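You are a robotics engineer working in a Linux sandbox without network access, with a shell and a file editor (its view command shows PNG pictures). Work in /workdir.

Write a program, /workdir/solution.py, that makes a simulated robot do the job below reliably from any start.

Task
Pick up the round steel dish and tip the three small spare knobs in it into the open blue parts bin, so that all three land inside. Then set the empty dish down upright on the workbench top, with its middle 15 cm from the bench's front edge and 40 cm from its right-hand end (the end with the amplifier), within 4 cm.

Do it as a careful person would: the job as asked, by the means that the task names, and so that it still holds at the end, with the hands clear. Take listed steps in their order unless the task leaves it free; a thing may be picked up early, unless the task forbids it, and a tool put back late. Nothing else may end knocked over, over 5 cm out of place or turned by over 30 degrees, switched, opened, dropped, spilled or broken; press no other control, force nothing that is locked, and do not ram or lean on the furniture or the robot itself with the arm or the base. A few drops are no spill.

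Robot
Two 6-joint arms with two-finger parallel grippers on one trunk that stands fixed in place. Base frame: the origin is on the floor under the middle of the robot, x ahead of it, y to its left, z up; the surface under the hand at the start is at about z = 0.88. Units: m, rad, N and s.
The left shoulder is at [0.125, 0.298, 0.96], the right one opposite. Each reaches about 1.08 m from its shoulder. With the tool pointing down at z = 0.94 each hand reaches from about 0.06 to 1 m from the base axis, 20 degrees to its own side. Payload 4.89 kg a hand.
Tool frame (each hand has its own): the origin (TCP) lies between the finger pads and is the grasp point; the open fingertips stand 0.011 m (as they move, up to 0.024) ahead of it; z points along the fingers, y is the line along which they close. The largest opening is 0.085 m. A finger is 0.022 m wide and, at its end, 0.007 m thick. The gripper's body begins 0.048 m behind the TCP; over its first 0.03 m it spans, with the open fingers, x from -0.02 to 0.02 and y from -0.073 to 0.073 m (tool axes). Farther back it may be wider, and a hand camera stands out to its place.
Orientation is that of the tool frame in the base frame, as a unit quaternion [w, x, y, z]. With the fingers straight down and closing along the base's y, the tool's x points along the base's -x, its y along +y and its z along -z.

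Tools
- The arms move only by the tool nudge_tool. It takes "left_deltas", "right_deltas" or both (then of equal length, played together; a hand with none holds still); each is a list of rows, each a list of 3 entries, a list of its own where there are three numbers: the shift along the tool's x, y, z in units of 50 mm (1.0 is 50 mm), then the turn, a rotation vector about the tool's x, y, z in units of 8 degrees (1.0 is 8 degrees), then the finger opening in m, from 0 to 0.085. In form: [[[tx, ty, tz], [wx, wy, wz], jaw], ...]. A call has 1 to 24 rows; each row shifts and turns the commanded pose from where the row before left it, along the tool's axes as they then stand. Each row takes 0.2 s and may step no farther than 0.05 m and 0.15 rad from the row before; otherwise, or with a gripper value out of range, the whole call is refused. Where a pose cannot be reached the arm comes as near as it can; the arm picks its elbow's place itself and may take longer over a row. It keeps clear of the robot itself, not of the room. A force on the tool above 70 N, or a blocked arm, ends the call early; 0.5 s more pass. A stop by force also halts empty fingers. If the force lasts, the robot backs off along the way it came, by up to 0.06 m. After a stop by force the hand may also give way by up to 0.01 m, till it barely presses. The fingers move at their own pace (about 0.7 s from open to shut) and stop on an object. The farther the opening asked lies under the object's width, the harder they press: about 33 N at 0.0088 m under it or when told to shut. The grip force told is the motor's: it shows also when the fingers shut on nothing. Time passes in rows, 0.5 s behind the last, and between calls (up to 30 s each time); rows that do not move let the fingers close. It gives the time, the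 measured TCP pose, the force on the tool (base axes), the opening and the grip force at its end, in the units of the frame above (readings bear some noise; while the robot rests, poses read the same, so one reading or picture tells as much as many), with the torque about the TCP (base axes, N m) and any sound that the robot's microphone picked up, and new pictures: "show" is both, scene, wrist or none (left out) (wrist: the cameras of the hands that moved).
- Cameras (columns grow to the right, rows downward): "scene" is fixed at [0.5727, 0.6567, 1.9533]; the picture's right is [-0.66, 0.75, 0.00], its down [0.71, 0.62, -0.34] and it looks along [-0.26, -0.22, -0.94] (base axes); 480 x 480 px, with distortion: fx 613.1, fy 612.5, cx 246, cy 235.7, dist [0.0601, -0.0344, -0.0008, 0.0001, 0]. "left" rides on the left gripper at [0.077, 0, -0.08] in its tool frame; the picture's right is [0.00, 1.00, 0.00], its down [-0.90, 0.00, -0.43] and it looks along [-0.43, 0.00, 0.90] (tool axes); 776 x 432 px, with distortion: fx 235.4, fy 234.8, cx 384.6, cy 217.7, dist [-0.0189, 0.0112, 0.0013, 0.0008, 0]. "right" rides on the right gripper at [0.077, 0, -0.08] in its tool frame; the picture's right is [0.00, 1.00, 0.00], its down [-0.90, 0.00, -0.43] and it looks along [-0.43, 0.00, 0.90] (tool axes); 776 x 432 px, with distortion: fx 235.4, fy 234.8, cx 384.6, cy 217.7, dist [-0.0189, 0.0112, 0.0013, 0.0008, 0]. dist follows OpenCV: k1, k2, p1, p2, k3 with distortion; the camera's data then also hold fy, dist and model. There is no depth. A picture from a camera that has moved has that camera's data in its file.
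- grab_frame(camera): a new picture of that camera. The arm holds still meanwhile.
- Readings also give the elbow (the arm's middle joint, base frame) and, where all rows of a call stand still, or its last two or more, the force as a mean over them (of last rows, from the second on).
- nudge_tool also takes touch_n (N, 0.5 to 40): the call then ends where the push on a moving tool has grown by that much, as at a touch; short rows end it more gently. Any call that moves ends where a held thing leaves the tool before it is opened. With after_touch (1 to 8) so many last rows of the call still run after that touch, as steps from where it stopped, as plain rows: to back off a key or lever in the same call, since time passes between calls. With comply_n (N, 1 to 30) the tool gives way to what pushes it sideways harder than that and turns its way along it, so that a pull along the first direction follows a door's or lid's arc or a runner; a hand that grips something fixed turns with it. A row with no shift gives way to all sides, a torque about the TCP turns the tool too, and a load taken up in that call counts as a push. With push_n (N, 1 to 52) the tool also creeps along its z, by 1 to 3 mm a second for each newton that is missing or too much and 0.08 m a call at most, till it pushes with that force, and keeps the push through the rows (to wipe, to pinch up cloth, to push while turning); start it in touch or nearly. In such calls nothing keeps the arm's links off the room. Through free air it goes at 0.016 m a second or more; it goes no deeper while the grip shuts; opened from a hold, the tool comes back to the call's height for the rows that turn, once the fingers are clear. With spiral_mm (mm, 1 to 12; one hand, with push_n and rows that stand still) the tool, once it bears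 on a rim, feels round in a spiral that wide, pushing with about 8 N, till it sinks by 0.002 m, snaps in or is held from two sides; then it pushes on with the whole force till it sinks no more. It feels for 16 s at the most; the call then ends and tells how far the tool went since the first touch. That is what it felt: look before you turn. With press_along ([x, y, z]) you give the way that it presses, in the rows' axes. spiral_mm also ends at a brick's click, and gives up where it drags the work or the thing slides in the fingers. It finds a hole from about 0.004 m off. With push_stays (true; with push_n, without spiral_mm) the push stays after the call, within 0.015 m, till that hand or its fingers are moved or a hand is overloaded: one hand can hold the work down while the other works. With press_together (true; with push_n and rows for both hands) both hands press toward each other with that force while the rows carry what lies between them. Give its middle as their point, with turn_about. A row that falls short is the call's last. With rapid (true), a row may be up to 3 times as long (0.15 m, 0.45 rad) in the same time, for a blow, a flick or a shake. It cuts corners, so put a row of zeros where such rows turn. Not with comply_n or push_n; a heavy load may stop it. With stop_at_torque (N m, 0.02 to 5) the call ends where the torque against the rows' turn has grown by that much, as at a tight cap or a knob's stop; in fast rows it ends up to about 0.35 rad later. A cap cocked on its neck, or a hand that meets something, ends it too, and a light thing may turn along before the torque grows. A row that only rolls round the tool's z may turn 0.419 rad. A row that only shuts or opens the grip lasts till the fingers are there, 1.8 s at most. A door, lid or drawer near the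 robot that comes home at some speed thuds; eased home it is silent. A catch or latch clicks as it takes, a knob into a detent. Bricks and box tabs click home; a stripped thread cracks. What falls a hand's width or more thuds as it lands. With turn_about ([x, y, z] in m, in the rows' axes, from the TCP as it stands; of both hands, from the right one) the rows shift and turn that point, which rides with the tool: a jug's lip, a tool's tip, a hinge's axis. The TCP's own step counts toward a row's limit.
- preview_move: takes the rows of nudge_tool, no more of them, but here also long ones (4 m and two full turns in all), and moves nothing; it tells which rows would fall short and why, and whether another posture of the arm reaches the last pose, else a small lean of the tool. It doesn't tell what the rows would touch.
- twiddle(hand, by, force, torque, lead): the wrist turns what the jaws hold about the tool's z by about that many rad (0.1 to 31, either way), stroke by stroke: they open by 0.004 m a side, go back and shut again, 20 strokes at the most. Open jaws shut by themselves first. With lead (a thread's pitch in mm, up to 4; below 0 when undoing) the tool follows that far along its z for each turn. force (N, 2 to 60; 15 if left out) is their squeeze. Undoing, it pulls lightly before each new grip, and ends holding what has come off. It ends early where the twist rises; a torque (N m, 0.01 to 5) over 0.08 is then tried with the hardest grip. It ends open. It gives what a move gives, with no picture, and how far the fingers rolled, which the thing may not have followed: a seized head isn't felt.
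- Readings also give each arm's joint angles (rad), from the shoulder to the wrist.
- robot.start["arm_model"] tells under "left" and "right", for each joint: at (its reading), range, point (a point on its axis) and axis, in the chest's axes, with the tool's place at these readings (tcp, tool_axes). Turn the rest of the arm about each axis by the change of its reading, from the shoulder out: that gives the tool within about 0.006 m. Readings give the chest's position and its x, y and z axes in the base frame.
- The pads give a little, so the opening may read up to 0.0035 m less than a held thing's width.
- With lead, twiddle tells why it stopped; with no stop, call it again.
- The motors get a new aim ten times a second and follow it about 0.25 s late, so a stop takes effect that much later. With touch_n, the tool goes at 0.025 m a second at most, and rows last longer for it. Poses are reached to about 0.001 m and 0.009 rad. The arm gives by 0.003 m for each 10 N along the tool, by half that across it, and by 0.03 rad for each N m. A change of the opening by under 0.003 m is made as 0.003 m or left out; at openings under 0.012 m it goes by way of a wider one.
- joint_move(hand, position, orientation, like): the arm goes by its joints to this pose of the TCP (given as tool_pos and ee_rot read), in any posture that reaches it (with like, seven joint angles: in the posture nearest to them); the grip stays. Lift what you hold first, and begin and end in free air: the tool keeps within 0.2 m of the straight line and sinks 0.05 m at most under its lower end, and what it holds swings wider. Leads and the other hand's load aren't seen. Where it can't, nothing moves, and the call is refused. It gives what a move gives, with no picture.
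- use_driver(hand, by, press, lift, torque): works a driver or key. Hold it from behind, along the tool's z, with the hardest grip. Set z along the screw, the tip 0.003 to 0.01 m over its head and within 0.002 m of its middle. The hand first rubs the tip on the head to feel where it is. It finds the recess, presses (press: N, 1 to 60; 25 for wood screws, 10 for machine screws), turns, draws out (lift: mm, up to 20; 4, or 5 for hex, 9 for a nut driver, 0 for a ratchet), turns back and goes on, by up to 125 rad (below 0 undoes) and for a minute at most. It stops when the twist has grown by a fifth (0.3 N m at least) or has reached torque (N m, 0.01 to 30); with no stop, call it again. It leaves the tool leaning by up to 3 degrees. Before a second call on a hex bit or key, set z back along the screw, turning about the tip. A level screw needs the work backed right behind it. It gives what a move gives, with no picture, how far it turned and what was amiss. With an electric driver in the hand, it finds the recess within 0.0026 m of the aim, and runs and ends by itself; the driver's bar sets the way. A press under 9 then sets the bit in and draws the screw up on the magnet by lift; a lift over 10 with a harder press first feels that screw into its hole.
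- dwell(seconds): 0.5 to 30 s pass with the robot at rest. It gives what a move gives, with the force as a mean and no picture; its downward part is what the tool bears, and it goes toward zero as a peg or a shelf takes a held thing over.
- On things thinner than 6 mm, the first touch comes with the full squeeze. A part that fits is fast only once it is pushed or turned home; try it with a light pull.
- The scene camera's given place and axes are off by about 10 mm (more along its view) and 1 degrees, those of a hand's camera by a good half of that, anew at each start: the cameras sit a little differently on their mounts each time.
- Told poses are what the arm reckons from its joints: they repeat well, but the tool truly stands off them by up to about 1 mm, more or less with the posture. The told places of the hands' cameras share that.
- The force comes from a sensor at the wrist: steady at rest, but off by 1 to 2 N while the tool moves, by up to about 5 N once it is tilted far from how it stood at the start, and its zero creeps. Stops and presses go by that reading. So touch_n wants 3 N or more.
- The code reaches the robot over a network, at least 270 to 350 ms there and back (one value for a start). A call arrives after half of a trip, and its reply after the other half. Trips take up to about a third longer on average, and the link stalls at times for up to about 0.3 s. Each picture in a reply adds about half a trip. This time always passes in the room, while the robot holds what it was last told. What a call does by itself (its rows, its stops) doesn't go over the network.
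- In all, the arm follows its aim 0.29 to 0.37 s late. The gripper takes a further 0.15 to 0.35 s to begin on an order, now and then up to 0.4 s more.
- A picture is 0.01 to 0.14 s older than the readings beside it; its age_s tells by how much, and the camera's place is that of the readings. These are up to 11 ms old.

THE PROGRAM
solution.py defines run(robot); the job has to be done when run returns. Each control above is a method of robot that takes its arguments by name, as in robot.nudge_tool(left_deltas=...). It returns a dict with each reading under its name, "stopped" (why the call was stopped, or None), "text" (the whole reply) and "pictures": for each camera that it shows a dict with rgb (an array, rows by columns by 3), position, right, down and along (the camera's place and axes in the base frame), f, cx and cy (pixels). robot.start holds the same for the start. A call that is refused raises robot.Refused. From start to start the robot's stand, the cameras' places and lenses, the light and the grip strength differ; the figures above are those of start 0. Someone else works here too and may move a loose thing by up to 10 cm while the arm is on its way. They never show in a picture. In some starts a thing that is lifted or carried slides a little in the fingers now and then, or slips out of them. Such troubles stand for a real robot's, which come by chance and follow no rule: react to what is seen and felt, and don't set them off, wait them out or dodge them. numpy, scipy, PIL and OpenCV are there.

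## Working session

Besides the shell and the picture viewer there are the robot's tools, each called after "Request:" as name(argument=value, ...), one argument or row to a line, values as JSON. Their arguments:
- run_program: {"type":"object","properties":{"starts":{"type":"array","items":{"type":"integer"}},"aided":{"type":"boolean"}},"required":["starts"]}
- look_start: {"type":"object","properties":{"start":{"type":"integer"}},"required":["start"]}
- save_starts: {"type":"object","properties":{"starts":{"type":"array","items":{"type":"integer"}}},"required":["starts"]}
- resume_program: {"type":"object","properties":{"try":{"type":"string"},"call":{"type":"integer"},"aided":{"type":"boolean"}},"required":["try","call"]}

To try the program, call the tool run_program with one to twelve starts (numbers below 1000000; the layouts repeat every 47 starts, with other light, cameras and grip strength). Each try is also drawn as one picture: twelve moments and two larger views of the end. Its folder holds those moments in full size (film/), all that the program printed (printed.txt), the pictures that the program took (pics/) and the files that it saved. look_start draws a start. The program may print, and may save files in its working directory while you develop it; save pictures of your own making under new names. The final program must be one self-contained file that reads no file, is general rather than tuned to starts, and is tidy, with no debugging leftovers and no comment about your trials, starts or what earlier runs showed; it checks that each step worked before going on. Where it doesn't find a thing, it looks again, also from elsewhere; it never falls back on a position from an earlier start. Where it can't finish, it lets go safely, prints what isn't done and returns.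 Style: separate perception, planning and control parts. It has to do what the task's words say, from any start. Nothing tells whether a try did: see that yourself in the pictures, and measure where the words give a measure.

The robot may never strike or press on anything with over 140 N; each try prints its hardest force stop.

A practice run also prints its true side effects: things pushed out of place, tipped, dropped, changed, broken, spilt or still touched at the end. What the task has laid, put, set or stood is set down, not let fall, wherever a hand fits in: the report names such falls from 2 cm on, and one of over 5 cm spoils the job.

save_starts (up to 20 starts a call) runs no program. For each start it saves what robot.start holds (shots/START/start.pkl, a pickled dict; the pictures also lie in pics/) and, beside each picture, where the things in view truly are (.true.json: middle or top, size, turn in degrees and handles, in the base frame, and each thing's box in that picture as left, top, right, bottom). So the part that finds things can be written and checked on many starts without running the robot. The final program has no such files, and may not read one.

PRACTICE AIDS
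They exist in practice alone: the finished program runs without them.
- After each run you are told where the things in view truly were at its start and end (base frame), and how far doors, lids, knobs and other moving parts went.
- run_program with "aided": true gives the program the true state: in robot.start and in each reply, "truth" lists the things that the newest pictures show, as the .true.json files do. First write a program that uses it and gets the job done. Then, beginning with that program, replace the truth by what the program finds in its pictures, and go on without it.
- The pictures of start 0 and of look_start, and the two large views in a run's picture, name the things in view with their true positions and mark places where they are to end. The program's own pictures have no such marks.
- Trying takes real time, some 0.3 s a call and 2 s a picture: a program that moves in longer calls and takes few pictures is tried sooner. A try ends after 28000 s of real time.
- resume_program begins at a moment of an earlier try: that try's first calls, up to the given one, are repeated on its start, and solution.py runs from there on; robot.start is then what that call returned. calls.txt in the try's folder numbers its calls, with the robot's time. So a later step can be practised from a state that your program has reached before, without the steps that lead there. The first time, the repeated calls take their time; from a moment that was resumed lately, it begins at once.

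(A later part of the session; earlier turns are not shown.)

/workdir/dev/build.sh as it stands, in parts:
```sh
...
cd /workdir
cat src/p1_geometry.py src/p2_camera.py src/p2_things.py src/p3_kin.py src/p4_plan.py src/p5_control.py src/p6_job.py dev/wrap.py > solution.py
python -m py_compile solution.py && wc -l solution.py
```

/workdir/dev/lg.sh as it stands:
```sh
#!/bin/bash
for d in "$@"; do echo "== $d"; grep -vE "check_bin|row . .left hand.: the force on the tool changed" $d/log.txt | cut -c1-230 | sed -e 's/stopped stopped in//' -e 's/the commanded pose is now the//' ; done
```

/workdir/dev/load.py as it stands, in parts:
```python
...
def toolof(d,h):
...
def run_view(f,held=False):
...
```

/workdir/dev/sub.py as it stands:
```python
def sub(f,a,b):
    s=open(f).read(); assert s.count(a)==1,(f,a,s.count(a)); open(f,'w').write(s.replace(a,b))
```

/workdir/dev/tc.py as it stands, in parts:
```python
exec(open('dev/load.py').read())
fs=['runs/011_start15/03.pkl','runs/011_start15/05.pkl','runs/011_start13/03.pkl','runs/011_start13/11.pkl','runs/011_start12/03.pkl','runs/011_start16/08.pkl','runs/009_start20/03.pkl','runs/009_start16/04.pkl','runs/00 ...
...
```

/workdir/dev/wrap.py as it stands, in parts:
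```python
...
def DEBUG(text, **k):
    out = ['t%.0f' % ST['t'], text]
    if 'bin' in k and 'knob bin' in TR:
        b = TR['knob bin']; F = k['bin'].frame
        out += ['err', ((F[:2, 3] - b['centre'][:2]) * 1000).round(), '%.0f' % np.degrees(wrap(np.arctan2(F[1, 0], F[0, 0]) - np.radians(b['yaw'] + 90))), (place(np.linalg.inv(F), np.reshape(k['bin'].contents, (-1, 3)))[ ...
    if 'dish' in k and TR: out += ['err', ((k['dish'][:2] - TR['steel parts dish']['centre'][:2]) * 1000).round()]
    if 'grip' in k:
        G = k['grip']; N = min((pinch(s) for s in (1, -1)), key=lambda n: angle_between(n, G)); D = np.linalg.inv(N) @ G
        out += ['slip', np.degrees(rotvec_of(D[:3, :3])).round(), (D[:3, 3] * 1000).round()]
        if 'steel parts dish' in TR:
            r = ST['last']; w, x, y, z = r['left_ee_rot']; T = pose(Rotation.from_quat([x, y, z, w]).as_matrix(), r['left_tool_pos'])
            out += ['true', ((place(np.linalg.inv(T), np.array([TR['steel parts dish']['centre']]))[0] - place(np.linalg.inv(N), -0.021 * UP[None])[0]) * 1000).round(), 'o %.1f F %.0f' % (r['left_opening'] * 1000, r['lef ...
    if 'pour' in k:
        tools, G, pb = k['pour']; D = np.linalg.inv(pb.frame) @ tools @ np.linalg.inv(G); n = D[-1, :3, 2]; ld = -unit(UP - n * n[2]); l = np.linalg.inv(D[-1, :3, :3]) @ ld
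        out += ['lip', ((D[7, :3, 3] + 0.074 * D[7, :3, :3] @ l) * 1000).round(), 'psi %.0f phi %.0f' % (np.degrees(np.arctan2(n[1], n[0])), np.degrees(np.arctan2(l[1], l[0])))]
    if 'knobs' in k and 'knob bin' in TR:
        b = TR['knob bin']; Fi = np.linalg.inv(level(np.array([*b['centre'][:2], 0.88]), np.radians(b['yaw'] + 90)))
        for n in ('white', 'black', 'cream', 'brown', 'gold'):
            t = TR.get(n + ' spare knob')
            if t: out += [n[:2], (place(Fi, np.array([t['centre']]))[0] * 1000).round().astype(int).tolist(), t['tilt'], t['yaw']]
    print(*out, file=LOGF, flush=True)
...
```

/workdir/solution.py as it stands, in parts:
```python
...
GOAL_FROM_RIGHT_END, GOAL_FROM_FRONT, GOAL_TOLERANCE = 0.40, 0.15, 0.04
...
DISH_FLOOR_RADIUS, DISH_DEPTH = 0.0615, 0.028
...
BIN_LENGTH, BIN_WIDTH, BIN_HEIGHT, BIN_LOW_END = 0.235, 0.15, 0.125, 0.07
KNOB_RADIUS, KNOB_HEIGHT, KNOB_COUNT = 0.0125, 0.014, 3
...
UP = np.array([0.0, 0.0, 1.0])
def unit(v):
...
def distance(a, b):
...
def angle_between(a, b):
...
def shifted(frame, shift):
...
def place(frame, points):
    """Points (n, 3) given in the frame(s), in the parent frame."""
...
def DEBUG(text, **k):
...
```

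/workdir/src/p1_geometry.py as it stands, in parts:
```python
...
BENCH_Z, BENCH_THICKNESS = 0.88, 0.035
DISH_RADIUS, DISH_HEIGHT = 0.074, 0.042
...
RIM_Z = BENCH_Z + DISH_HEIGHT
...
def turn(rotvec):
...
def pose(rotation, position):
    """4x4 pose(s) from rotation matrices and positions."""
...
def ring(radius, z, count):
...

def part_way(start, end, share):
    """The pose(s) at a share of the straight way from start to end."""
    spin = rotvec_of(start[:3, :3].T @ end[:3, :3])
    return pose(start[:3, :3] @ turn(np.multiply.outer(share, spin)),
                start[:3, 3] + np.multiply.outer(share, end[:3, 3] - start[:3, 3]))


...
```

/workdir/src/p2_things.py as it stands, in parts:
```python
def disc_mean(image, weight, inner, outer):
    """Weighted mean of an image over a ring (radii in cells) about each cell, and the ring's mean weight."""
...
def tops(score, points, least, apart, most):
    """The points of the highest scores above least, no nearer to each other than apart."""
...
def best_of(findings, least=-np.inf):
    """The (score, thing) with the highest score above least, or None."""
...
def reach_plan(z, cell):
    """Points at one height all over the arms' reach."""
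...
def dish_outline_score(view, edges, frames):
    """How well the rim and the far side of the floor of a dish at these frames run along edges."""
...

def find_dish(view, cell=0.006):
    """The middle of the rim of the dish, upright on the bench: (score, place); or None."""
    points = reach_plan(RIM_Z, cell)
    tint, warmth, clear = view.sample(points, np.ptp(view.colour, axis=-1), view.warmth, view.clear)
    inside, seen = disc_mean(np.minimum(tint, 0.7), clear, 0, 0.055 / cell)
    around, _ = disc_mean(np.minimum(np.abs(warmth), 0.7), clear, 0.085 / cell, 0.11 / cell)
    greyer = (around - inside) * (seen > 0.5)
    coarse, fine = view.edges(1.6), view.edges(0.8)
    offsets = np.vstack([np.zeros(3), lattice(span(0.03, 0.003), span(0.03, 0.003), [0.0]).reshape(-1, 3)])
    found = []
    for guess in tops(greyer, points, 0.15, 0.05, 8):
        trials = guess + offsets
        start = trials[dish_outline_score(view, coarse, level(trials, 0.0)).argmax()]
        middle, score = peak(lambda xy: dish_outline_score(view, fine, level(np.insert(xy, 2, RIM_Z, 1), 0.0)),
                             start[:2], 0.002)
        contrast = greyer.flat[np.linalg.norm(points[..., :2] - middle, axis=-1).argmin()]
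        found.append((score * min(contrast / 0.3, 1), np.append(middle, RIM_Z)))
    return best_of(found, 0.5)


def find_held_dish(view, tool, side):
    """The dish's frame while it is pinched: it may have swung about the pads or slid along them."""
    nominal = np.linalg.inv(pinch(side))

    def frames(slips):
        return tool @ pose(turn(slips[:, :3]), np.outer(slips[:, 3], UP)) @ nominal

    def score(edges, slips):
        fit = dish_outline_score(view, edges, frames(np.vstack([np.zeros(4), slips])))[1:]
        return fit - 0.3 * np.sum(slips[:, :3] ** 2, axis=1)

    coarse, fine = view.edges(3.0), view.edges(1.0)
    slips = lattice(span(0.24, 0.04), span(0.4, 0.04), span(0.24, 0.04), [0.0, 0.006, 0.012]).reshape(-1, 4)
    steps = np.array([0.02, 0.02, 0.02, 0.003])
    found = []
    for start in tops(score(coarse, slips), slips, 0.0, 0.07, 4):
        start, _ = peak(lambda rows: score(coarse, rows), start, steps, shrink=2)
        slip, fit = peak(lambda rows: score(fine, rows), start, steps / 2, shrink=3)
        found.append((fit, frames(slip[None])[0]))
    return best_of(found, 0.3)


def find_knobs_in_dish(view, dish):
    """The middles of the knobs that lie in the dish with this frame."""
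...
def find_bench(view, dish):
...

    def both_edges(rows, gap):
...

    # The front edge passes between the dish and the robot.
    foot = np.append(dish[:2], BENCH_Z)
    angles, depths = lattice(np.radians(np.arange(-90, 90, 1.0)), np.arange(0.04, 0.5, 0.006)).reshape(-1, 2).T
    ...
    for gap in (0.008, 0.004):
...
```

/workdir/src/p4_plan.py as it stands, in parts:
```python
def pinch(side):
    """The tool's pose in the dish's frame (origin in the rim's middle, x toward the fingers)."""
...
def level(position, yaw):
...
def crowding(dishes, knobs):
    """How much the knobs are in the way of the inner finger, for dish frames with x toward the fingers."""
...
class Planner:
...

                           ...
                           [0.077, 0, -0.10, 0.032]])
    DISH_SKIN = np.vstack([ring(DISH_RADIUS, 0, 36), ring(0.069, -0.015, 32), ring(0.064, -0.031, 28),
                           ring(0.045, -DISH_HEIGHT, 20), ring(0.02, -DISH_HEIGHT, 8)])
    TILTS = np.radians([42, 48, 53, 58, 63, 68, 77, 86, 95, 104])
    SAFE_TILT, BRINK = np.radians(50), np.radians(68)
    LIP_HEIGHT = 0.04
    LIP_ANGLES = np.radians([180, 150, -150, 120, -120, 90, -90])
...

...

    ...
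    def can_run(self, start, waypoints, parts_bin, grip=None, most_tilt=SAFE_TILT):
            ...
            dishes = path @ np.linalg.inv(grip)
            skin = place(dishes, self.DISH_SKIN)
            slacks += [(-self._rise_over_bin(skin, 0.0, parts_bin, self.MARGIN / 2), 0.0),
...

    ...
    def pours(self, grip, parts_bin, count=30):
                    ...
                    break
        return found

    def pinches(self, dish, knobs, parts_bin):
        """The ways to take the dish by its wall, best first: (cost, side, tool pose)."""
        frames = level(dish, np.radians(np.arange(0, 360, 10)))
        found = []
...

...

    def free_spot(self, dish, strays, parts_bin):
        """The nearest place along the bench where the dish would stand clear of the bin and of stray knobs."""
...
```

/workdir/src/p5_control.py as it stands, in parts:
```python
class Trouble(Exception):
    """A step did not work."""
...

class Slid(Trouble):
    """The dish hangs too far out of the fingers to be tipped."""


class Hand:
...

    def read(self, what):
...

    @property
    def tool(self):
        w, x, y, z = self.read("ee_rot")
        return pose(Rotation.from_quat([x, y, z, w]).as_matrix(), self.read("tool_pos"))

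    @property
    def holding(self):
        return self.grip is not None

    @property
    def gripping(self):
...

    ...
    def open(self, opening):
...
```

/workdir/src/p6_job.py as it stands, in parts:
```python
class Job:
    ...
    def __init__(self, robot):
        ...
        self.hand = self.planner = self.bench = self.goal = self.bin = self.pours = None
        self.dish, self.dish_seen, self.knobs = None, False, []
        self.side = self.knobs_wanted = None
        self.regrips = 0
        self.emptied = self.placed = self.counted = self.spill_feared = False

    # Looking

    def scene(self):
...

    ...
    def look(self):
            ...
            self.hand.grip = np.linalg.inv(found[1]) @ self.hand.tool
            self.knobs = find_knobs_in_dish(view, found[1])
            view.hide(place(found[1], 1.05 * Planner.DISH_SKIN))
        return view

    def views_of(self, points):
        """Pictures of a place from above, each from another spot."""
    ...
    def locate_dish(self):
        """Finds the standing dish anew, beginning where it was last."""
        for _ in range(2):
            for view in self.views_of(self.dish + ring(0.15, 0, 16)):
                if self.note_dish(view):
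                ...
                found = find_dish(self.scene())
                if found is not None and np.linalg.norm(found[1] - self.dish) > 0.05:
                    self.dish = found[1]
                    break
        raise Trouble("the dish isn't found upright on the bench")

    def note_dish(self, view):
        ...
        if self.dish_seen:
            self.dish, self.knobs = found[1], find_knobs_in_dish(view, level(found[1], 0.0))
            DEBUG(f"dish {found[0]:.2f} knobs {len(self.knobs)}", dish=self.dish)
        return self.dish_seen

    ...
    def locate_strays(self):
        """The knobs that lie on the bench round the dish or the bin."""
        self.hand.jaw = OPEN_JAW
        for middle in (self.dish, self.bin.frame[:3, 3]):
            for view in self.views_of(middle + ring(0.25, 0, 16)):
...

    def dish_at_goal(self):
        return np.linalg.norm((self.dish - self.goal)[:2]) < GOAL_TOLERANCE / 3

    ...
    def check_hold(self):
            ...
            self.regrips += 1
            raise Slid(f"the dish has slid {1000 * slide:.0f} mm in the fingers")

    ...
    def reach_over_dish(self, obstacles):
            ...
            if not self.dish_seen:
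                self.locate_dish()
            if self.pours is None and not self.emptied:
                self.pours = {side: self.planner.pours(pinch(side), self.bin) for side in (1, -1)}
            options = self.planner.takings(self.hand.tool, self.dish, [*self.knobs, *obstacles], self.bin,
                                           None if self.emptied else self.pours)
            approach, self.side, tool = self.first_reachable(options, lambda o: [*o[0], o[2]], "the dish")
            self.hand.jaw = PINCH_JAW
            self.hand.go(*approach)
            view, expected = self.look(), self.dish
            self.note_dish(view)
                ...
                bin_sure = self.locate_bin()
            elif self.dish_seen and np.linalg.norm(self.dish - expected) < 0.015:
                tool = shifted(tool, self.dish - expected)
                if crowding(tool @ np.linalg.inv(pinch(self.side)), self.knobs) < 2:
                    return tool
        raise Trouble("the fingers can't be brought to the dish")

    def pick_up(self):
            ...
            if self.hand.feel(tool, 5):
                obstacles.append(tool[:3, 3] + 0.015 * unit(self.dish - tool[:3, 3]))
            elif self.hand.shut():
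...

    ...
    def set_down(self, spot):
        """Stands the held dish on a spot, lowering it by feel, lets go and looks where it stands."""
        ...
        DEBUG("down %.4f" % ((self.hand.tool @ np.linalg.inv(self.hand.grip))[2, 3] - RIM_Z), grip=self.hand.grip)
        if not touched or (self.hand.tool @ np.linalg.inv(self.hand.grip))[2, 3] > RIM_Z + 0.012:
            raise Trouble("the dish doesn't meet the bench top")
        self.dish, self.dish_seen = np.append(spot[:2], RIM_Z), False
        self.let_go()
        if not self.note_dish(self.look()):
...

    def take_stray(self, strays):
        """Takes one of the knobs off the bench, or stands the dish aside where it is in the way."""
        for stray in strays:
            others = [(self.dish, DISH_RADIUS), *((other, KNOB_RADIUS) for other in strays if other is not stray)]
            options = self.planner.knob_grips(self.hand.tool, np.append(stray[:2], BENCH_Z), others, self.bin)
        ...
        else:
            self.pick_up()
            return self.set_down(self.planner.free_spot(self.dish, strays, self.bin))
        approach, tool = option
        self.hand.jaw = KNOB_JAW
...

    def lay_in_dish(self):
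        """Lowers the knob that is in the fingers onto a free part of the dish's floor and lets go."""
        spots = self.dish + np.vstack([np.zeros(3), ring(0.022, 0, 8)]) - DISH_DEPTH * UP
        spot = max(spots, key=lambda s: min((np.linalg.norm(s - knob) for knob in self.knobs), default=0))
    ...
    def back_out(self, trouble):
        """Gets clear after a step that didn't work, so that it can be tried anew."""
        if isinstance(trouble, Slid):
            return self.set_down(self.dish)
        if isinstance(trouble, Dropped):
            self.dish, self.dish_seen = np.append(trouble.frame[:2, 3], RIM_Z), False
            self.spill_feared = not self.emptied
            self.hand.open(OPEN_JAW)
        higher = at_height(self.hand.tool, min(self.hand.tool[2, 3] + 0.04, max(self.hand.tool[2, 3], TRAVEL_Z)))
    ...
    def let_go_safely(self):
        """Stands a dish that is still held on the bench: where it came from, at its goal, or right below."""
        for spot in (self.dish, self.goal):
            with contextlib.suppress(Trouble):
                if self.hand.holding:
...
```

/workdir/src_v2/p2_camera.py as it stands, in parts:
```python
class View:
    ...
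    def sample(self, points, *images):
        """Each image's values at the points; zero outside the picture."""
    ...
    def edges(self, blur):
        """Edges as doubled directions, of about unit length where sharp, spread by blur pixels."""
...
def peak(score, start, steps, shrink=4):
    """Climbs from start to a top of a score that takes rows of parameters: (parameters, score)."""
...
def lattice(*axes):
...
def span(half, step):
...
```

```bash
cd /workdir; cp -r src src_v3; python - <<'EOF'
exec(open('dev/sub.py').read())
s=open('src/p2_things.py').read()
i=s.index('def find_dish('); j=s.index('def find_held_dish')
s=s[:i]+'''def resting(rows):
    """Frames of a dish that bears on the bench, from rows of x, y and, if it leans, its turns about x and y."""
    rows = np.pad(rows, ((0, 0), (0, 5 - rows.shape[1])))
    rotations = turn(rows[:, 2:])
    return pose(rotations, np.c_[rows[:, :2], BENCH_Z - (rotations[:, 2] @ DISH_SKIN.T).min(axis=1)])


def find_dish(view, cell=0.006):
    """The frame of the dish (origin in its rim's middle) where it stands or leans: (score, frame); or None."""
    points = reach_plan(RIM_Z, cell)
    tint, warmth, clear = view.sample(points, np.ptp(view.colour, axis=-1), view.warmth, view.clear)
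    inside, seen = disc_mean(np.minimum(tint, 0.7), clear, 0, 0.055 / cell)
    around, _ = disc_mean(np.minimum(np.abs(warmth), 0.7), clear, 0.085 / cell, 0.11 / cell)
    greyer = (around - inside) * (seen > 0.5)
    coarse, fine = view.edges(1.6), view.edges(0.8)

    def fit(start, offsets, steps):
        trials = start + np.vstack([0 * start, offsets.reshape(-1, len(start))])
        start = trials[dish_outline_score(view, coarse, resting(trials)).argmax()]
        best, score = peak(lambda rows: dish_outline_score(view, fine, resting(rows)), start, steps)
        contrast = greyer.flat[np.linalg.norm(points[..., :2] - best[:2], axis=-1).argmin()]
        return score * min(contrast / 0.3, 1), resting(best[None])[0]

    found = [fit(guess[:2], lattice(span(0.03, 0.003), span(0.03, 0.003)), 0.002)
             for guess in tops(greyer, points, 0.15, 0.05, 8)]
    leans = lattice(span(0.02, 0.004), span(0.02, 0.004), span(0.36, 0.09), span(0.36, 0.09))
    for score, frame in sorted(found, key=lambda f: -f[0])[:2]:
        if 0.15 < score < 0.7:
            score, frame = fit(np.r_[frame[:2, 3], 0, 0], leans, [0.002, 0.002, 0.03, 0.03])
            found.append((score - 0.12, frame))
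    return best_of(found, 0.5)


'''+s[j:]
open('src/p2_things.py','w').write(s)
sub('src/p4_plan.py','''    DISH_SKIN = np.vstack([ring(DISH_RADIUS, 0, 36), ring(0.069, -0.015, 32), ring(0.064, -0.031, 28),
                           ring(0.045, -DISH_HEIGHT, 20), ring(0.02, -DISH_HEIGHT, 8)])
''','')
sub('src/p1_geometry.py','''def part_way(''','''DISH_SKIN = np.vstack([ring(DISH_RADIUS, 0, 36), ring(0.069, -0.015, 32), ring(0.064, -0.031, 28),
                       ring(0.045, -DISH_HEIGHT, 20), ring(0.02, -DISH_HEIGHT, 8)])


def part_way(''')
for f in ('src/p4_plan.py','src/p6_job.py'):
    s=open(f).read().replace('self.DISH_SKIN','DISH_SKIN').replace('Planner.DISH_SKIN','DISH_SKIN'); open(f,'w').write(s)
EOF
cat > /tmp/t6.py <<'EOF'
exec(open('dev/load.py').read())
src=open('src/p2_things.py').read(); i=src.index('def find_dish('); j=src.index('def find_held_dish')
exec(src[i:j].replace('return best_of(found, 0.5)','return found'))
from multiprocessing import Pool
def one(f):
    cv2.setNumThreads(1)
    v,d=run_view(f)
    if d.get('opening',1)<0.026: return None
    D=d['TR']['steel parts dish']; c=np.array(D['centre']); t0=time.time(); F=find_dish(v); t0=time.time()-t0
    F=[(s,np.linalg.norm((p[:3,3]-c)[:2]),np.degrees(np.arccos(min(p[2,2],1))),p[2,3]-c[2]-0.021) for s,p in F]
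    vis=v.sample(c+ring(0.074,0.02,24),v.clear)[0].mean()
    lv=max([x for x in F if x[1]<0.03 and x[2]<0.01],default=(0,0,0,0)); ln=max([x for x in F if x[1]<0.03 and x[2]>=0.01],default=(0,0,0,0))
    return f,lv,ln,max([x for x in F if x[1]>=0.03],default=(0,0,0,0)),vis,D['tilt'],t0
fs=sorted(glob.glob('runs/01[2456]_start*/[0-3][0-9].pkl'))
with Pool(2) as p: R=[r for r in p.map(one,fs) if r]
print('time',np.percentile([r[6] for r in R],[50,90,100]))
print('false',[(r[0][5:],round(r[3][0],2),round(r[3][2])) for r in sorted(R,key=lambda r:-r[3][0])[:10]])
print('level: lean gain',[(r[0][5:],round(r[1][0],2),round(r[2][0],2),round(r[2][2]),round(r[4],2)) for r in sorted([r for r in R if r[5]<3 and r[2][0]>0.45],key=lambda r:r[1][0]-r[2][0])[:12]])
print('tilted',[(r[0][-6:-4],r[5],round(r[1][0],2),round(r[2][0],2),round(r[2][1]*1000),round(r[2][2]),round(r[2][3]*1000)) for r in R if r[5]>=3 and r[4]>0.6])
EOF
time python /tmp/t6.py 2>&1 | sed 's/np.float[0-9]*//g'
```

```text
time [0.475 0.684 0.852]
false [('016_start4/31.pkl', (0.61), 12), ('012_start24/07.pkl', (0.51), 15), ('012_start21/00.pkl', (0.51), 0), ('012_start28/00.pkl', (0.47), 0), ('014_start1/10.pkl', (0.46), 0), ('016_start7/00.pkl', (0.43), 0), ('015_start2/09.pkl', (0.39), 27), ('012_start29/08.pkl', (0.38), 0), ('015_start1/00.pkl', (0.38), 10), ('014_start1/00.pkl', (0.38), 11)]
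level: lean gain [('016_start0/15.pkl', (0.67), (0.67), 2, (0.92)), ('015_start1/14.pkl', (0.67), (0.67), 1, (0.88)), ('016_start0/11.pkl', (0.67), (0.66), 1, (0.92)), ('012_start27/00.pkl', (0.61), (0.6), 2, (1.0)), ('016_start0/05.pkl', (0.59), (0.58), 1, (0.88)), ('016_start2/20.pkl', (0.69), (0.68), 1, (0.88)), ('015_start1/01.pkl', (0.68), (0.66), 1, (0.89)), ('014_start1/01.pkl', (0.69), (0.67), 1, (0.88)), ('012_start15/07.pkl', (0.68), (0.66), 1, (0.88)), ('016_start7/09.pkl', (0.56), (0.54), 1, (0.54)), ('012_start27/01.pkl', (0.68), (0.66), 1, (0.92)), ('016_start7/13.pkl', (0.67), (0.64), 2, (0.83))]
tilted [('14', 9, (0.42), (0.56), 4, 8, 0), ('15', 9, (0.64), 0, 0, 0, 0), ('03', 21, (0.31), (0.65), 7, 21, 0), ('04', 21, (0.55), (0.54), 11, 24, 1), ('05', 21, (0.61), (0.58), 13, 25, 2), ('07', 21, (0.41), (0.59), 10, 20, 0), ('08', 21, (0.54), (0.57), 12, 23, 1), ('09', 21, (0.57), (0.5), 12, 21, 0), ('10', 21, (0.44), (0.54), 12, 21, 1), ('11', 21, (0.23), (0.61), 10, 20, 0), ('14', 18, (0.5), (0.54), 11, 20, 0), ('15', 18, (0.67), (0.57), 5, 3, -10), ('16', 18, (0.53), (0.56), 8, 15, -2), ('17', 18, (0.41), (0.57), 10, 19, 0), ('19', 18, (0.56), (0.55), 9, 17, -1), ('20', 18, (0.26), (0.61), 7, 18, 0), ('21', 18, (0.53), (0.48), 13, 23, 2), ('22', 18, (0.25), (0.6), 7, 18, 0), ('23', 18, (0.54), (0.48), 10, 19, 0), ('24', 18, 0, 0, 0, 0, 0), ('25', 18, (0.54), (0.47), 11, 20, 0), ('26', 18, (0.25), (0.6), 7, 18, -1), ('27', 18, (0.52), (0.48), 11, 20, 1), ('28', 18, (0.25), (0.6), 7, 18, 0), ('29', 18, (0.54), (0.48), 11, 20, 1), ('30', 18, (0.26), (0.61), 7, 18, 0), ('31', 18, (0.29), (0.61), 7, 18, 0), ('32', 18, (0.52), (0.44), 11, 20, 1), ('33', 18, (0.21), 0, 0, 0, 0), ('34', 18, (0.56), (0.51), 6, 16, -1), ('35', 18, (0.26), (0.62), 7, 18, 0), ('36',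 18, (0.56), (0.44), 1, 29, 5), ('37', 18, (0.26), (0.61), 7, 17, -1), ('38', 18, (0.54), (0.5), 13, 23, 2), ('39', 18, (0.24), (0.59), 7, 18, 0)]
real	1m20.241s
user	2m19.294s
sys	0m11.618s
```

```bash
cd /workdir; python - <<'EOF'
exec(open('dev/sub.py').read())
T='src/p2_things.py'; P='src/p4_plan.py'; C='src/p5_control.py'; J='src/p6_job.py'
sub(T,'if 0.15 < score < 0.7:','if 0.1 < score < 0.6:')
sub(T,'foot = np.append(dish[:2], BENCH_Z)','foot = np.append(dish[:2, 3], BENCH_Z)')
sub(P,'frames = level(dish, np.radians(np.arange(0, 360, 10)))','frames = dish @ level(np.zeros(3), np.radians(np.arange(0, 360, 10)))')
s=open(P).read(); i=s.index('    def free_spot')
s=s[:i]+'''    def free_spot(self, near, lumps, parts_bin):
        """The nearest place along the bench where the dish would stand clear of the bin and of small things."""
        spots = self.bench.spot(np.arange(0.25, 0.8, 0.025)[:, None], GOAL_FROM_FRONT)
        things = [(parts_bin.frame[:3, 3], BIN_LENGTH / 2 + 0.03), *((lump, DISH_RADIUS) for lump in lumps)]
        room = np.min([np.linalg.norm((spots - middle)[:, :2], axis=1) - radius for middle, radius in things], axis=0)
        return spots[np.argmin(np.linalg.norm(spots - near, axis=1) + 20 * np.maximum(DISH_RADIUS - room, 0))]
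'''
open(P,'w').write(s)
sub(C,'''class Slid(Trouble):
    """The dish hangs too far out of the fingers to be tipped."""''','''class Hindered(Trouble):
    """The held dish has to be stood aside before the job can go on."""''')
sub(J,'''        self.dish, self.dish_seen, self.knobs = None, False, []
''','''        self.dish, self.dish_seen, self.knobs = None, False, []
        self.lumps = []  # places where something was in the way of the dish's foot
''')
sub(J,'''    # Looking
''','''    @property
    def dish_place(self):
        return self.dish[:3, 3]

    @property
    def dish_leans(self):
        return self.dish[2, 2] < np.cos(np.radians(6))

    # Looking
''')
sub(J,'self.views_of(self.dish + ring(0.15, 0, 16))','self.views_of(self.dish_place + ring(0.15, 0, 16))')
sub(J,'np.linalg.norm(found[1] - self.dish) > 0.05','distance(found[1], self.dish) > 0.05')
sub(J,'find_knobs_in_dish(view, level(found[1], 0.0))','find_knobs_in_dish(view, found[1])')
sub(J,'''DEBUG(f"dish {found[0]:.2f} knobs {len(self.knobs)}", dish=self.dish)''','''DEBUG(f"dish {found[0]:.2f} knobs {len(self.knobs)} lean {np.degrees(np.arccos(min(self.dish[2, 2], 1))):.0f}", dish=self.dish_place)''')
sub(J,'place(level(self.dish, 0.0), 1.05 * DISH_SKIN)','place(self.dish, 1.05 * DISH_SKIN)')
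sub(J,'for middle in (self.dish, self.bin.frame[:3, 3]):','for middle in (self.dish_place, self.bin.frame[:3, 3]):')
sub(J,'''        return np.linalg.norm((self.dish - self.goal)[:2]) < GOAL_TOLERANCE / 3''','''        return np.linalg.norm((self.dish_place - self.goal)[:2]) < GOAL_TOLERANCE / 3 and not self.dish_leans''')
sub(J,'raise Slid(','raise Hindered(')
sub(J,'''            elif self.dish_seen and np.linalg.norm(self.dish - expected) < 0.015:
                tool = shifted(tool, self.dish - expected)
                if crowding(tool @ np.linalg.inv(pinch(self.side)), self.knobs) < 2:
                    return tool
''','''            elif self.dish_seen and distance(self.dish, expected) < 0.015 and angle_between(self.dish, expected) < 0.1:
                tool = self.dish @ np.linalg.inv(expected) @ tool
                if crowding(tool @ np.linalg.inv(pinch(self.side)), self.knobs) < 2:
                    return tool
''')
sub(J,'unit(self.dish - tool[:3, 3])','unit(self.dish_place - tool[:3, 3])')
sub(J,'''        if not touched or (self.hand.tool @ np.linalg.inv(self.hand.grip))[2, 3] > RIM_Z + 0.012:
            raise Trouble("the dish doesn't meet the bench top")
        self.dish, self.dish_seen = np.append(spot[:2], RIM_Z), False
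''','''        if not touched:
            raise Trouble("the dish doesn't meet the bench top")
        if (self.hand.tool @ np.linalg.inv(self.hand.grip))[2, 3] > RIM_Z + 0.008:
            self.lumps.append(spot)
            self.spill_feared = True
            raise Hindered("something lies under the dish")
        self.dish, self.dish_seen = resting(spot[None, :2])[0], False
''')
sub(J,'''    def take_stray(self, strays):''','''    def stand_aside(self, *lumps):
        self.lumps += lumps
        if not self.hand.holding:
            self.pick_up()
        self.set_down(self.planner.free_spot(self.dish_place, self.lumps, self.bin))

    def take_stray(self, strays):''')
sub(J,'others = [(self.dish, DISH_RADIUS),','others = [(self.dish_place, DISH_RADIUS),')
sub(J,'''            self.pick_up()
            return self.set_down(self.planner.free_spot(self.dish, strays, self.bin))
''','''            return self.stand_aside(*strays)
''')
sub(J,'spots = self.dish + np.vstack([np.zeros(3), ring(0.022, 0, 8)]) - DISH_DEPTH * UP','spots = place(self.dish, np.vstack([-DISH_DEPTH * UP, ring(0.022, -DISH_DEPTH, 8)]))')
sub(J,'''                self.locate_dish()
            strays = self.locate_strays() if len(self.knobs) < KNOB_COUNT else []
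            if not strays:
                break
''','''                self.locate_dish()
            if len(self.knobs) == KNOB_COUNT:
                break
            if self.dish_leans:
                self.stand_aside(self.dish_place)
            strays = self.locate_strays()
            if not strays:
                break
''')
sub(J,'''        if isinstance(trouble, Slid):
            return self.set_down(self.dish)
''','''        if isinstance(trouble, Hindered):
            return self.stand_aside()
''')
sub(J,'''            self.dish, self.dish_seen = np.append(trouble.frame[:2, 3], RIM_Z), False
            self.spill_feared = not self.emptied
''','''            self.dish, self.dish_seen = resting(trouble.frame[None, :2, 3])[0], False
            self.spill_feared |= not self.emptied
''')
sub(J,'''        """Stands a dish that is still held on the bench: where it came from, at its goal, or right below."""
        for spot in (self.dish, self.goal):
''','''        """Stands what is still held on the bench: near where it came from, at the goal, or right below."""
        for spot in (self.planner.free_spot(self.dish_place, self.lumps, self.bin), self.goal):
''')
sub(J,'the dish isn\'t found upright on the bench','the dish isn\'t found on the bench')
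EOF
dev/build.sh; cat dev/spill.py >> solution.py
```

```text
1422 solution.py
```

Request:
run_program(
  starts=[4,5,6,8],
  aided=true,
)

```text
start 4: the program ran to its end; ended at 269 s after 165 calls; force stops 0; side effects: spare knob on the floor; picture: runs/017_start4/film.png
truly, at the start (base frame, m): steel parts dish middle [0.7, 0.007, 0.901], turned -135.0 degrees; knob bin middle [0.884, 0.177, 0.942], turned -45.0 degrees; white spare knob middle [0.718, 0.025, 0.901], turned -135.0 degrees; black spare knob middle [0.7, -0.021, 0.901], turned -135.0 degrees; cream spare knob middle [0.672, 0.007, 0.901], turned -135.0 degrees; workbench top top [0.986, -0.124, 0.88], turned -135.0 degrees
truly, at the end (base frame, m): steel parts dish middle [0.544, -0.15, 0.901], turned -135.0 degrees; knob bin middle [0.884, 0.177, 0.942], turned -45.0 degrees; white spare knob middle [0.841, 0.187, 0.891], turned 26.0 degrees; black spare knob middle [0.627, 0.162, 0.011], turned 127.0 degrees; cream spare knob middle [0.888, 0.207, 0.891], turned 20.0 degrees; workbench top top [0.986, -0.124, 0.88], turned -135.0 degrees; brown spare knob middle [0.863, 0.156, 0.891], turned -135.0 degrees; gold spare knob middle [0.922, 0.211, 0.891], turned -136.0 degrees; blue plectrum middle [1.074, 0.141, 0.881], turned -35.0 degrees; red plectrum middle [1.102, 0.164, 0.881], turned -105.0 degrees; wire offcut middle [1.112, 0.077, 0.882], turned -95.0 degrees; green nine-volt battery middle [0.968, -0.079, 0.888], turned -120.0 degrees; desoldering wick middle [1.171, 0.193, 0.884], turned -65.0 degrees; battery test key middle [1.08, -0.083, 0.909], slid to -0.0 (shut 0.0, open 0.002); battery tester middle [1.117, -0.07, 0.893], turned -135.0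 degrees; guitar lead plug middle [1.217, 0.135, 0.887], turned -44.0 degrees
truly, parts that move: battery test key slides from 0 (shut) to 2 (open) mm: -0 at the start, -0 to -0 on the way, -0 at the end; second bench drawer slides from 0 (shut) to 360 (open) mm: 0 at the start, 0 to 0 on the way, 0 at the end
Trouble: the dish slipped out of the fingers.
Trouble: the dish slipped out of the fingers.
Not done: the three knobs are not all seen in the bin.

start 5: the program ran to its end; ended at 245 s after 147 calls; force stops 0; side effects: bin knob was pushed out of place; picture: runs/017_start5/film.png
truly, at the start (base frame, m): steel parts dish middle [0.44, 0.45, 0.901], turned -90.0 degrees; knob bin middle [0.45, 0.7, 0.942], turned 0.0 degrees; white spare knob middle [0.44, 0.475, 0.901], turned -90.0 degrees; black spare knob middle [0.46, 0.43, 0.901], turned -90.0 degrees; cream spare knob middle [0.42, 0.43, 0.901], turned -90.0 degrees; workbench top top [0.735, 0.56, 0.88], turned -90.0 degrees
truly, at the end (base frame, m): steel parts dish middle [0.437, 0.222, 0.901], turned -107.0 degrees; knob bin middle [0.429, 0.721, 0.942], turned 6.0 degrees; white spare knob middle [0.592, 0.281, 0.891], turned 81.0 degrees; black spare knob middle [0.405, 0.767, 0.891], turned 121.0 degrees; cream spare knob middle [0.386, 0.681, 0.891], turned 112.0 degrees; workbench top top [0.735, 0.56, 0.88], turned -90.0 degrees; brown spare knob middle [0.454, 0.623, 0.891], turned -93.0 degrees; gold spare knob middle [0.495, 0.627, 0.891], turned 141.0 degrees; blue plectrum middle [0.61, 0.809, 0.881], turned 10.0 degrees; red plectrum middle [0.614, 0.845, 0.881], turned -60.0 degrees; wire offcut middle [0.682, 0.79, 0.882], turned -50.0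 degrees; green nine-volt battery middle [0.691, 0.578, 0.888], turned -75.0 degrees; desoldering wick middle [0.642, 0.914, 0.884], turned -20.0 degrees
truly, parts that move: battery test key slides from 0 (shut) to 2 (open) mm: -0 at the start, -0 to -0 on the way, -0 at the end
Trouble: the dish slipped out of the fingers.
Trouble: the left arm stopped short: stopped in row 5 (left hand): the held thing left the tool; the commanded pose is now the measured one.
Not done: the three knobs are not all seen in the bin.

start 6: the program ran to its end; ended at 322 s after 175 calls; force stops 0; side effects: none; picture: runs/017_start6/film.png
truly, at the start (base frame, m): steel parts dish middle [0.771, 0.007, 0.901], turned -135.0 degrees; knob bin middle [0.955, 0.177, 0.942], turned -45.0 degrees; white spare knob middle [0.788, 0.025, 0.901], turned -135.0 degrees; black spare knob middle [0.771, -0.021, 0.901], turned -135.0 degrees; cream spare knob middle [0.742, 0.007, 0.901], turned -135.0 degrees; workbench top top [1.057, -0.124, 0.88], turned -135.0 degrees
truly, at the end (base frame, m): steel parts dish middle [0.611, -0.158, 0.901], turned -128.0 degrees; knob bin middle [0.955, 0.177, 0.942], turned -45.0 degrees; white spare knob middle [0.862, 0.151, 0.891], turned -44.0 degrees; black spare knob middle [0.921, 0.174, 0.895], turned 72.0 degrees; cream spare knob middle [0.952, 0.234, 0.891], turned 131.0 degrees; workbench top top [1.057, -0.124, 0.88], turned -135.0 degrees; gold spare knob middle [0.99, 0.212, 0.891], turned -135.0 degrees; brown spare knob middle [0.934, 0.155, 0.891], turned -136.0 degrees; blue plectrum middle [1.145, 0.141, 0.881], turned -35.0 degrees; red plectrum middle [1.173, 0.164, 0.881], turned -105.0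 degrees; desoldering wick middle [1.241, 0.193, 0.884], turned -65.0 degrees; green nine-volt battery middle [1.039, -0.079, 0.888], turned -120.0 degrees; red hookup wire middle [1.317, 0.292, 0.908], turned -135.0 degrees; battery tester middle [1.188, -0.07, 0.893], turned -135.0 degrees
truly, parts that move: second bench drawer slides from 0 (shut) to 360 (open) mm: 0 at the start, 0 to 0 on the way, 0 at the end; battery test key slides from 0 (shut) to 2 (open) mm: -0 at the start, -0 to -0 on the way, -0 at the end
Trouble: the dish slipped out of the fingers.
Trouble: something lies under the dish.
Trouble: the dish slipped out of the fingers.
Trouble: the dish slipped out of the fingers.
Done: the three knobs are in the bin and the empty dish stands at its place.

start 8: the program ran to its end; ended at 194 s after 104 calls; force stops 0; side effects: none; picture: runs/017_start8/film.png
truly, at the start (base frame, m): steel parts dish middle [0.44, 0.5, 0.901], turned -90.0 degrees; knob bin middle [0.45, 0.75, 0.942], turned 0.0 degrees; white spare knob middle [0.44, 0.525, 0.901], turned -90.0 degrees; black spare knob middle [0.46, 0.48, 0.901], turned -90.0 degrees; cream spare knob middle [0.42, 0.48, 0.901], turned -90.0 degrees; workbench top top [0.735, 0.61, 0.88], turned -90.0 degrees
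truly, at the end (base frame, m): steel parts dish middle [0.436, 0.279, 0.901], turned -101.0 degrees; knob bin middle [0.45, 0.75, 0.942], turned 0.0 degrees; white spare knob middle [0.396, 0.767, 0.891], turned -49.0 degrees; black spare knob middle [0.498, 0.849, 0.895], turned 98.0 degrees; cream spare knob middle [0.438, 0.674, 0.891], turned 80.0 degrees; workbench top top [0.735, 0.61, 0.88], turned -90.0 degrees; brown spare knob middle [0.45, 0.72, 0.891], turned -90.0 degrees; gold spare knob middle [0.45, 0.801, 0.891], turned -90.0 degrees; blue plectrum middle [0.61, 0.859, 0.881], turned 10.0 degrees; red plectrum middle [0.614, 0.895, 0.881], turned -60.0 degrees; wire offcut middle [0.682, 0.84, 0.882], turned -50.0 degrees; green nine-volt battery middle [0.69, 0.629, 0.888], turned -75.0 degrees; desoldering wick middle [0.641, 0.964, 0.884], turned -20.0 degrees
truly, parts that move: battery test key slides from 0 (shut) to 2 (open) mm: -0 at the start, -0 to -0 on the way, -0 at the end
Trouble: the dish slipped out of the fingers.
Done: the three knobs are in the bin and the empty dish stands at its place.
```

```bash
cd /workdir; dev/lg.sh runs/017_start5 | cut -c1-200 | grep -v "strays \[\]"; dev/lg.sh runs/017_start4 | cut -c1-150 | grep -v "strays \[\]" | head -24; dev/lg.sh runs/017_start6 | cut -c1-150 | grep -B6 -A4 "down 0"
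```

```text
== runs/017_start5
t11 bin 0.97 lead 490 err [2. 0.] 0 [[52.0, 0.0], [-27.0, 0.0]]
t18 dish 0.72 knobs 3 lean 0 err [-1.  1.]
t27 held slip [ 1. -1. -2.] [ 0.  0. -6.] true [-3.  0.  3.] o 6.8 F 17
t59 dish 0.72 knobs 0 lean 0 err [1. 2.]
t62 strays [[0.559, 0.322, 0.887], [0.37, 0.272, 0.887]]
t65 stray seen off by [-1.  2.  0.]
t75  row 5 (left hand): the held thing left the tool;    at [0.512 0.337 0.988] open 0.0
t80 strays [[0.541, 0.33, 0.887], [0.37, 0.272, 0.887]]
t83 stray seen off by [-3.  2.  0.]
t92 took 0.0224
t98  row 10 (left hand): the force on the tool changed by as much as was asked; the   at [0.441 0.45  0.922] open 0.0224
t102 dish 0.77 knobs 1 lean 0 err [2. 3.]
t105 strays [[0.368, 0.272, 0.887]]
t109 stray seen off by [2. 4. 0.]
t117 took 0.0143
t127 dish 0.77 knobs 2 lean 0 err [3. 3.]
t153 TRUE bin moved [0.45, 0.7, 0.942] 0.0 -> [0.452, 0.637, 0.993] 4.0
t153 dish 0.68 knobs 2 lean 0 err [4. 2.]
t155 TRUE bin moved [0.452, 0.637, 0.993] 4.0 -> [0.44, 0.608, 1.01] 4.0
t158 TRUE bin moved [0.44, 0.608, 1.01] 4.0 -> [0.429, 0.721, 0.942] 6.0
t161 held slip [1. 1. 4.] [-0.  0. -7.] true [ 4. -0.  2.] o 3.9 F 40
t168 stage slip [1. 1. 2.] [-0.  0. -5.] true [ 3. -0.  0.] o 3.9 F 41 lip [-20.  15.  40.] psi 75 phi 150
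t173 bin 0.97 lead 1072 err [ 3. -2.] -1 [[-96.0, -54.0], [-98.0, -13.0]]
t178 stage slip [2. 1. 3.] [-0.  0. -9.] true [ 4. -1.  1.] o 3.9 F 40 lip [10. 15. 40.] psi 75 phi 150
t191 poured, knobs 0 slip [4. 7. 4.] [ -2.   1. -15.] true [-0.  0.  3.] o 2.9 F 39 wh [-455, -116, 11] 99 81.0 bl [48, 19, 11] 180 121.0 cr [-35, 47, 11] 0 112.0 br [-100, -15, 11] 0 -93.0 go [-100, 
t199 hover slip [ 4. 10.  3.] [ -4.   2. -23.] true [-2.  0.  8.] o 2.9 F 39
t204 down -0.0053 slip [ 4. 10.  4.] [ -4.   1. -21.] true [-1. -0.  7.] o 2.9 F 40
t208 dish 0.72 knobs 0 lean 0 err [4. 1.]
t214 count 4 of 5 wh [-455, -116, 11] 99 81.0 bl [48, 19, 11] 180 121.0 cr [-35, 47, 11] 0 112.0 br [-100, -15, 11] 0 -93.0 go [-100, -56, 11] 0 141.0
t217 count 4 of 5 wh [-455, -116, 11] 99 81.0 bl [48, 19, 11] 180 121.0 cr [-35, 47, 11] 0 112.0 br [-100, -15, 11] 0 -93.0 go [-100, -56, 11] 0 141.0
t220 count 4 of 5 wh [-455, -116, 11] 99 81.0 bl [48, 19, 11] 180 121.0 cr [-35, 47, 11] 0 112.0 br [-100, -15, 11] 0 -93.0 go [-100, -56, 11] 0 141.0
== runs/017_start4
t11 bin 0.97 lead 1535 err [ 2. -1.] -0 [[51.0, 0.0], [-29.0, 0.0]]
t21 dish 0.80 knobs 3 lean 0 err [-0. -1.]
t30 held slip [ 1. -0.  1.] [ 0.  0. -3.] true [ 3. -0. -0.] o 2.9 F 33
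t45 stopped None heard: thud at [ 0.522 -0.203  1.025] open 0.0029
t60 dish 0.70 knobs 0 lean 0 err [ 2. -1.]
t63 strays [[0.675, -0.127, 0.887], [0.693, -0.206, 0.887]]
t68 stray seen off by [-3. -1.  0.]
t76 took 0.0224
t82  row 11 (left hand): the force on the tool changed by as much as was asked; the   at [0.7   0.003 0.922] open 0.0224
t86 dish 0.72 knobs 1 lean 0 err [ 1. -2.]
t90 strays [[0.694, -0.205, 0.887]]
t94 stray seen off by [-1.  1.  0.]
t102 took 0.0144
t111 dish 0.68 knobs 2 lean 0 err [ 2. -1.]
t136 dish 0.79 knobs 2 lean 0 err [-1. -1.]
t144 held slip [ 1.  1. -2.] [-0.  0. -4.] true [-0.  0. -0.] o 2.9 F 33
t149  row 6 (left hand): the held thing left the tool;    at [ 0.66  -0.06   1.067] open 0.0
t158 dish 0.70 knobs 2 lean 0 err [ 3. -1.]
t185 dish 0.70 knobs 1 lean 0 err [-0. -2.]
t194 held slip [ 0. -0.  2.] [ 0.  0. -3.] true [ 5. -1.  1.] o 3.6 F 35
t201 stage slip [-1. -1.  3.] [ 0. -0. -1.] true [ 5. -1.  1.] o 3.6 F 34 lip [-20.  20.  40.] psi 90 phi -150
t214 poured, knobs 0 slip [-1. -2.  3.] [ 0. -0. -0.] true [ 4. -0. -0.] o 3.6 F 34 wh [-23, 37, 11] 180 26.0 bl [-192, 171, -869] 99 127.0 cr [24, 18
t221 hover slip [-1. -2.  2.] [0. 0. 0.] true [ 5. -0.  0.] o 3.6 F 34
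t77 took 0.0241
t83  row 10 (left hand): the force on the tool changed by as much as was asked; the   at [ 0.764 -0.     0.927] open 0.0238
t86 dish 0.65 knobs 1 lean 10 err [-2.  6.]
t93 dish 0.63 knobs 1 lean 9 err [-0.  1.]
t102 held slip [ 1.  0. -2.] [-0.  0. -6.] true [-3.  0.  1.] o 4.3 F 29
t106 hover slip [ 1. -1. -3.] [ 0.  0. -6.] true [-3.  0.  2.] o 3.6 F 29
t110 down 0.0111 slip [-1.  6. -2.] [-0. -0. -3.] true [-7. -0.  0.] o 3.6 F 28
t113 hover slip [ 0.  5. -3.] [-1.  0. -7.] true [-6. -1.  0.] o 3.6 F 28
t118  row 10 (left hand): the force on the tool changed by as much as was asked; the   at [ 0.488 -0.233  0.92 ] open 0.0036
t118 down -0.0013 slip [-1.  6. -2.] [-0.  0.  0.] true [-6. -1. -0.] o 3.6 F 28
t122 dish 0.67 knobs 1 lean 0 err [-4. -1.]
--
t282 dish 0.70 knobs 0 lean 0 err [2. 4.]
t286 dish 0.67 knobs 0 lean 0 err [0. 4.]
t291 bin 0.95 lead 892 err [-2.  4.] 1 [[49.0, 0.0], [39.0, 42.0], [-28.0, 0.0], [-83.0, 49.0], [-27.0, 21.0]]
t296 dish 0.63 knobs 0 lean 0 err [0. 5.]
t305 held slip [-0.  0.  6.] [0. 0. 1.] true [-3. -0. -0.] o 2.6 F 27
t307 hover slip [-1.  0.  6.] [ 0. -0.  0.] true [-3.  1. -1.] o 2.6 F 28
t312 down 0.0006 slip [-1.  0.  6.] [0. 0. 1.] true [-3.  0. -1.] o 2.6 F 27
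t316 dish 0.61 knobs 0 lean 0 err [-0.  4.]
t322 count 5 of 5 wh [-84, 47, 11] 0 -44.0 bl [-26, 22, 15] 99 72.0 cr [38, 42, 11] 0 131.0 br [-30, -1, 11] 0 -136.0 go [49, 0, 11] 0 -135.0
```

View /workdir/runs/017_start5/film.png

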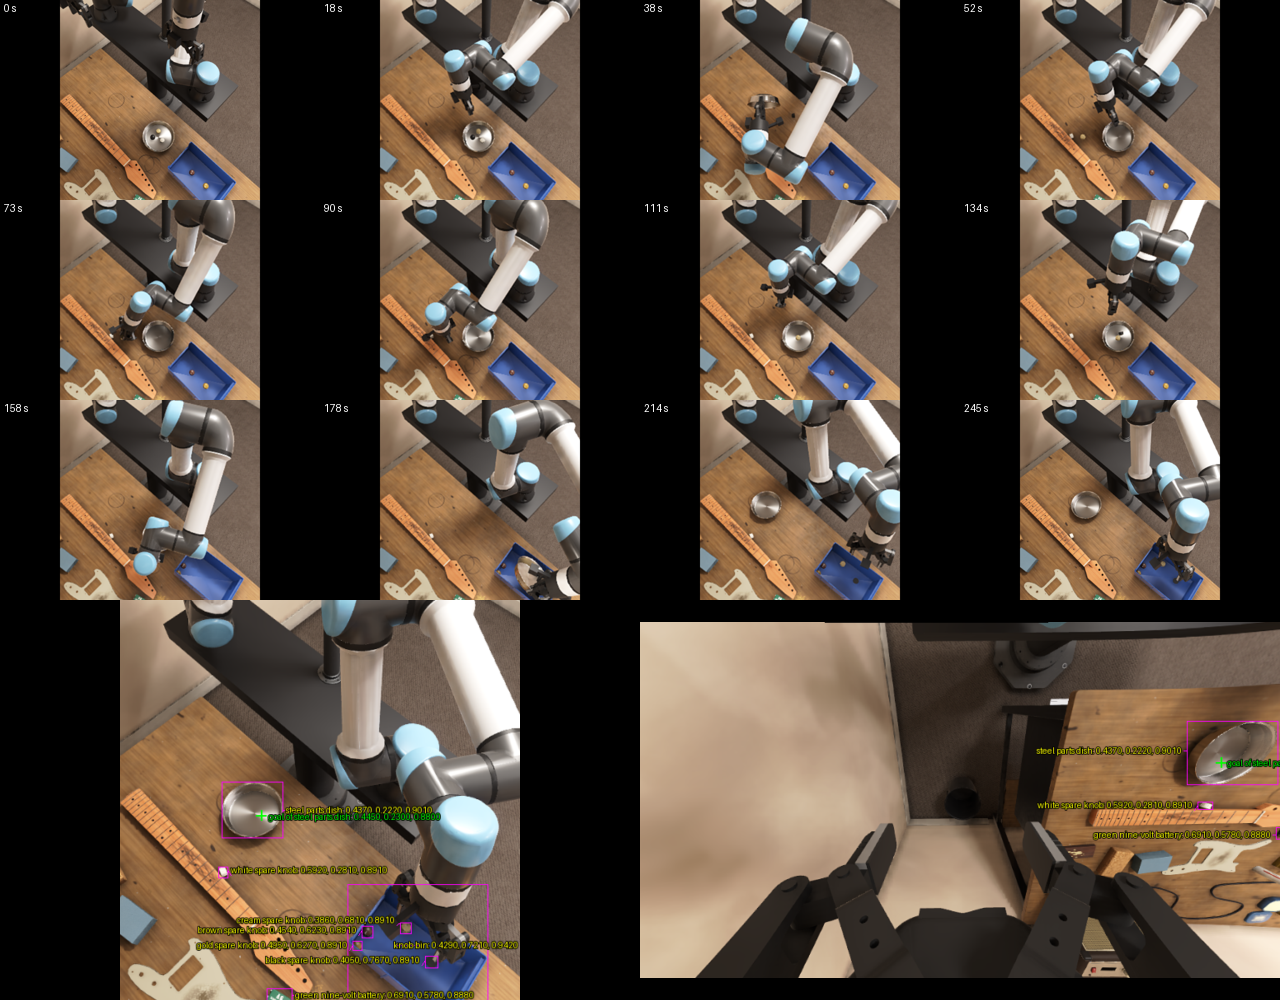

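```bash
cd /workdir; grep -nE " 1(4[0-9]|5[0-9])\.?[0-9]* ?s" runs/017_start5/calls.txt | cut -c1-150 | head -20; python - <<'EOF'
exec(open('dev/load.py').read())
for f in sorted(glob.glob('runs/017_start5/[0-9][0-9].pkl')):
    d=pickle.load(open(f,'rb')); r=d['reading']
    if 135<r['time_s']<165: print(f,r['time_s'],toolof(r,'left')[:3].round(3).tolist(),r['left_joint angles'],r['left_force'],r['left_opening'])
EOF
```

```text
81:81 140.8 s nudge_tool
82:82 141.1 s grab_frame
83:83 141.7 s preview_move
84:84 144.3 s nudge_tool
85:85 144.7 s grab_frame
86:86 145.3 s preview_move
87:87 147.7 s nudge_tool
88:88 148.1 s grab_frame
89:89 148.7 s preview_move
90:90 152.6 s nudge_tool
91:91 152.9 s grab_frame
92:92 154.9 s nudge_tool
93:93 157.5 s nudge_tool
94:94 159.3 s nudge_tool
runs/017_start5/16.pkl 138.0 [[0.916, 0.251, 0.314, 0.397], [0.258, -0.966, 0.018, 0.553], [0.308, 0.065, -0.949, 1.16]] [-0.937, -0.569, 0.0, 2.009, 1.649, 1.326, 2.494] [-0.2, -1.2, 0.7] 0.0848
runs/017_start5/17.pkl 140.8 [[0.83, 0.499, 0.249, 0.409], [0.467, -0.866, 0.18, 0.678], [0.305, -0.034, -0.952, 1.161]] [-1.021, -0.372, 0.0, 1.925, 1.845, 1.452, 2.655] [0.2, -0.9, -0.1] 0.0848
runs/017_start5/18.pkl 144.3 [[0.94, -0.226, 0.255, 0.4], [-0.276, -0.944, 0.182, 0.616], [0.199, -0.241, -0.95, 1.168]] [-0.935, -0.487, 0.0, 1.974, 1.791, 1.473, 1.96] [0.3, -0.3, -0.1] 0.0848
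runs/017_start5/19.pkl 147.7 [[0.93, 0.27, 0.248, 0.401], [0.231, -0.957, 0.176, 0.876], [0.285, -0.106, -0.953, 1.162]] [-1.248, -0.016, 0.0, 1.63, 1.866, 1.388, 2.178] [0.1, -0.9, 0.9] 0.0848
runs/017_start5/20.pkl 152.6 [[0.498, -0.814, -0.298, 0.533], [-0.867, -0.47, -0.165, 0.503], [-0.006, 0.34, -0.94, 1.004]] [-0.464, 0.173, 0.0, 1.691, 1.517, 1.557, 1.627] [-2.1, 0.3, 2.7] 0.0317
runs/017_start5/21.pkl 161.3 [[0.499, -0.816, -0.293, 0.507], [-0.867, -0.47, -0.168, 0.485], [-0.001, 0.337, -0.941, 0.949]] [-0.459, 0.148, 0.0, 1.869, 1.676, 1.55, 1.63] [-1.1, 0.2, -3.4] 0.0039
```

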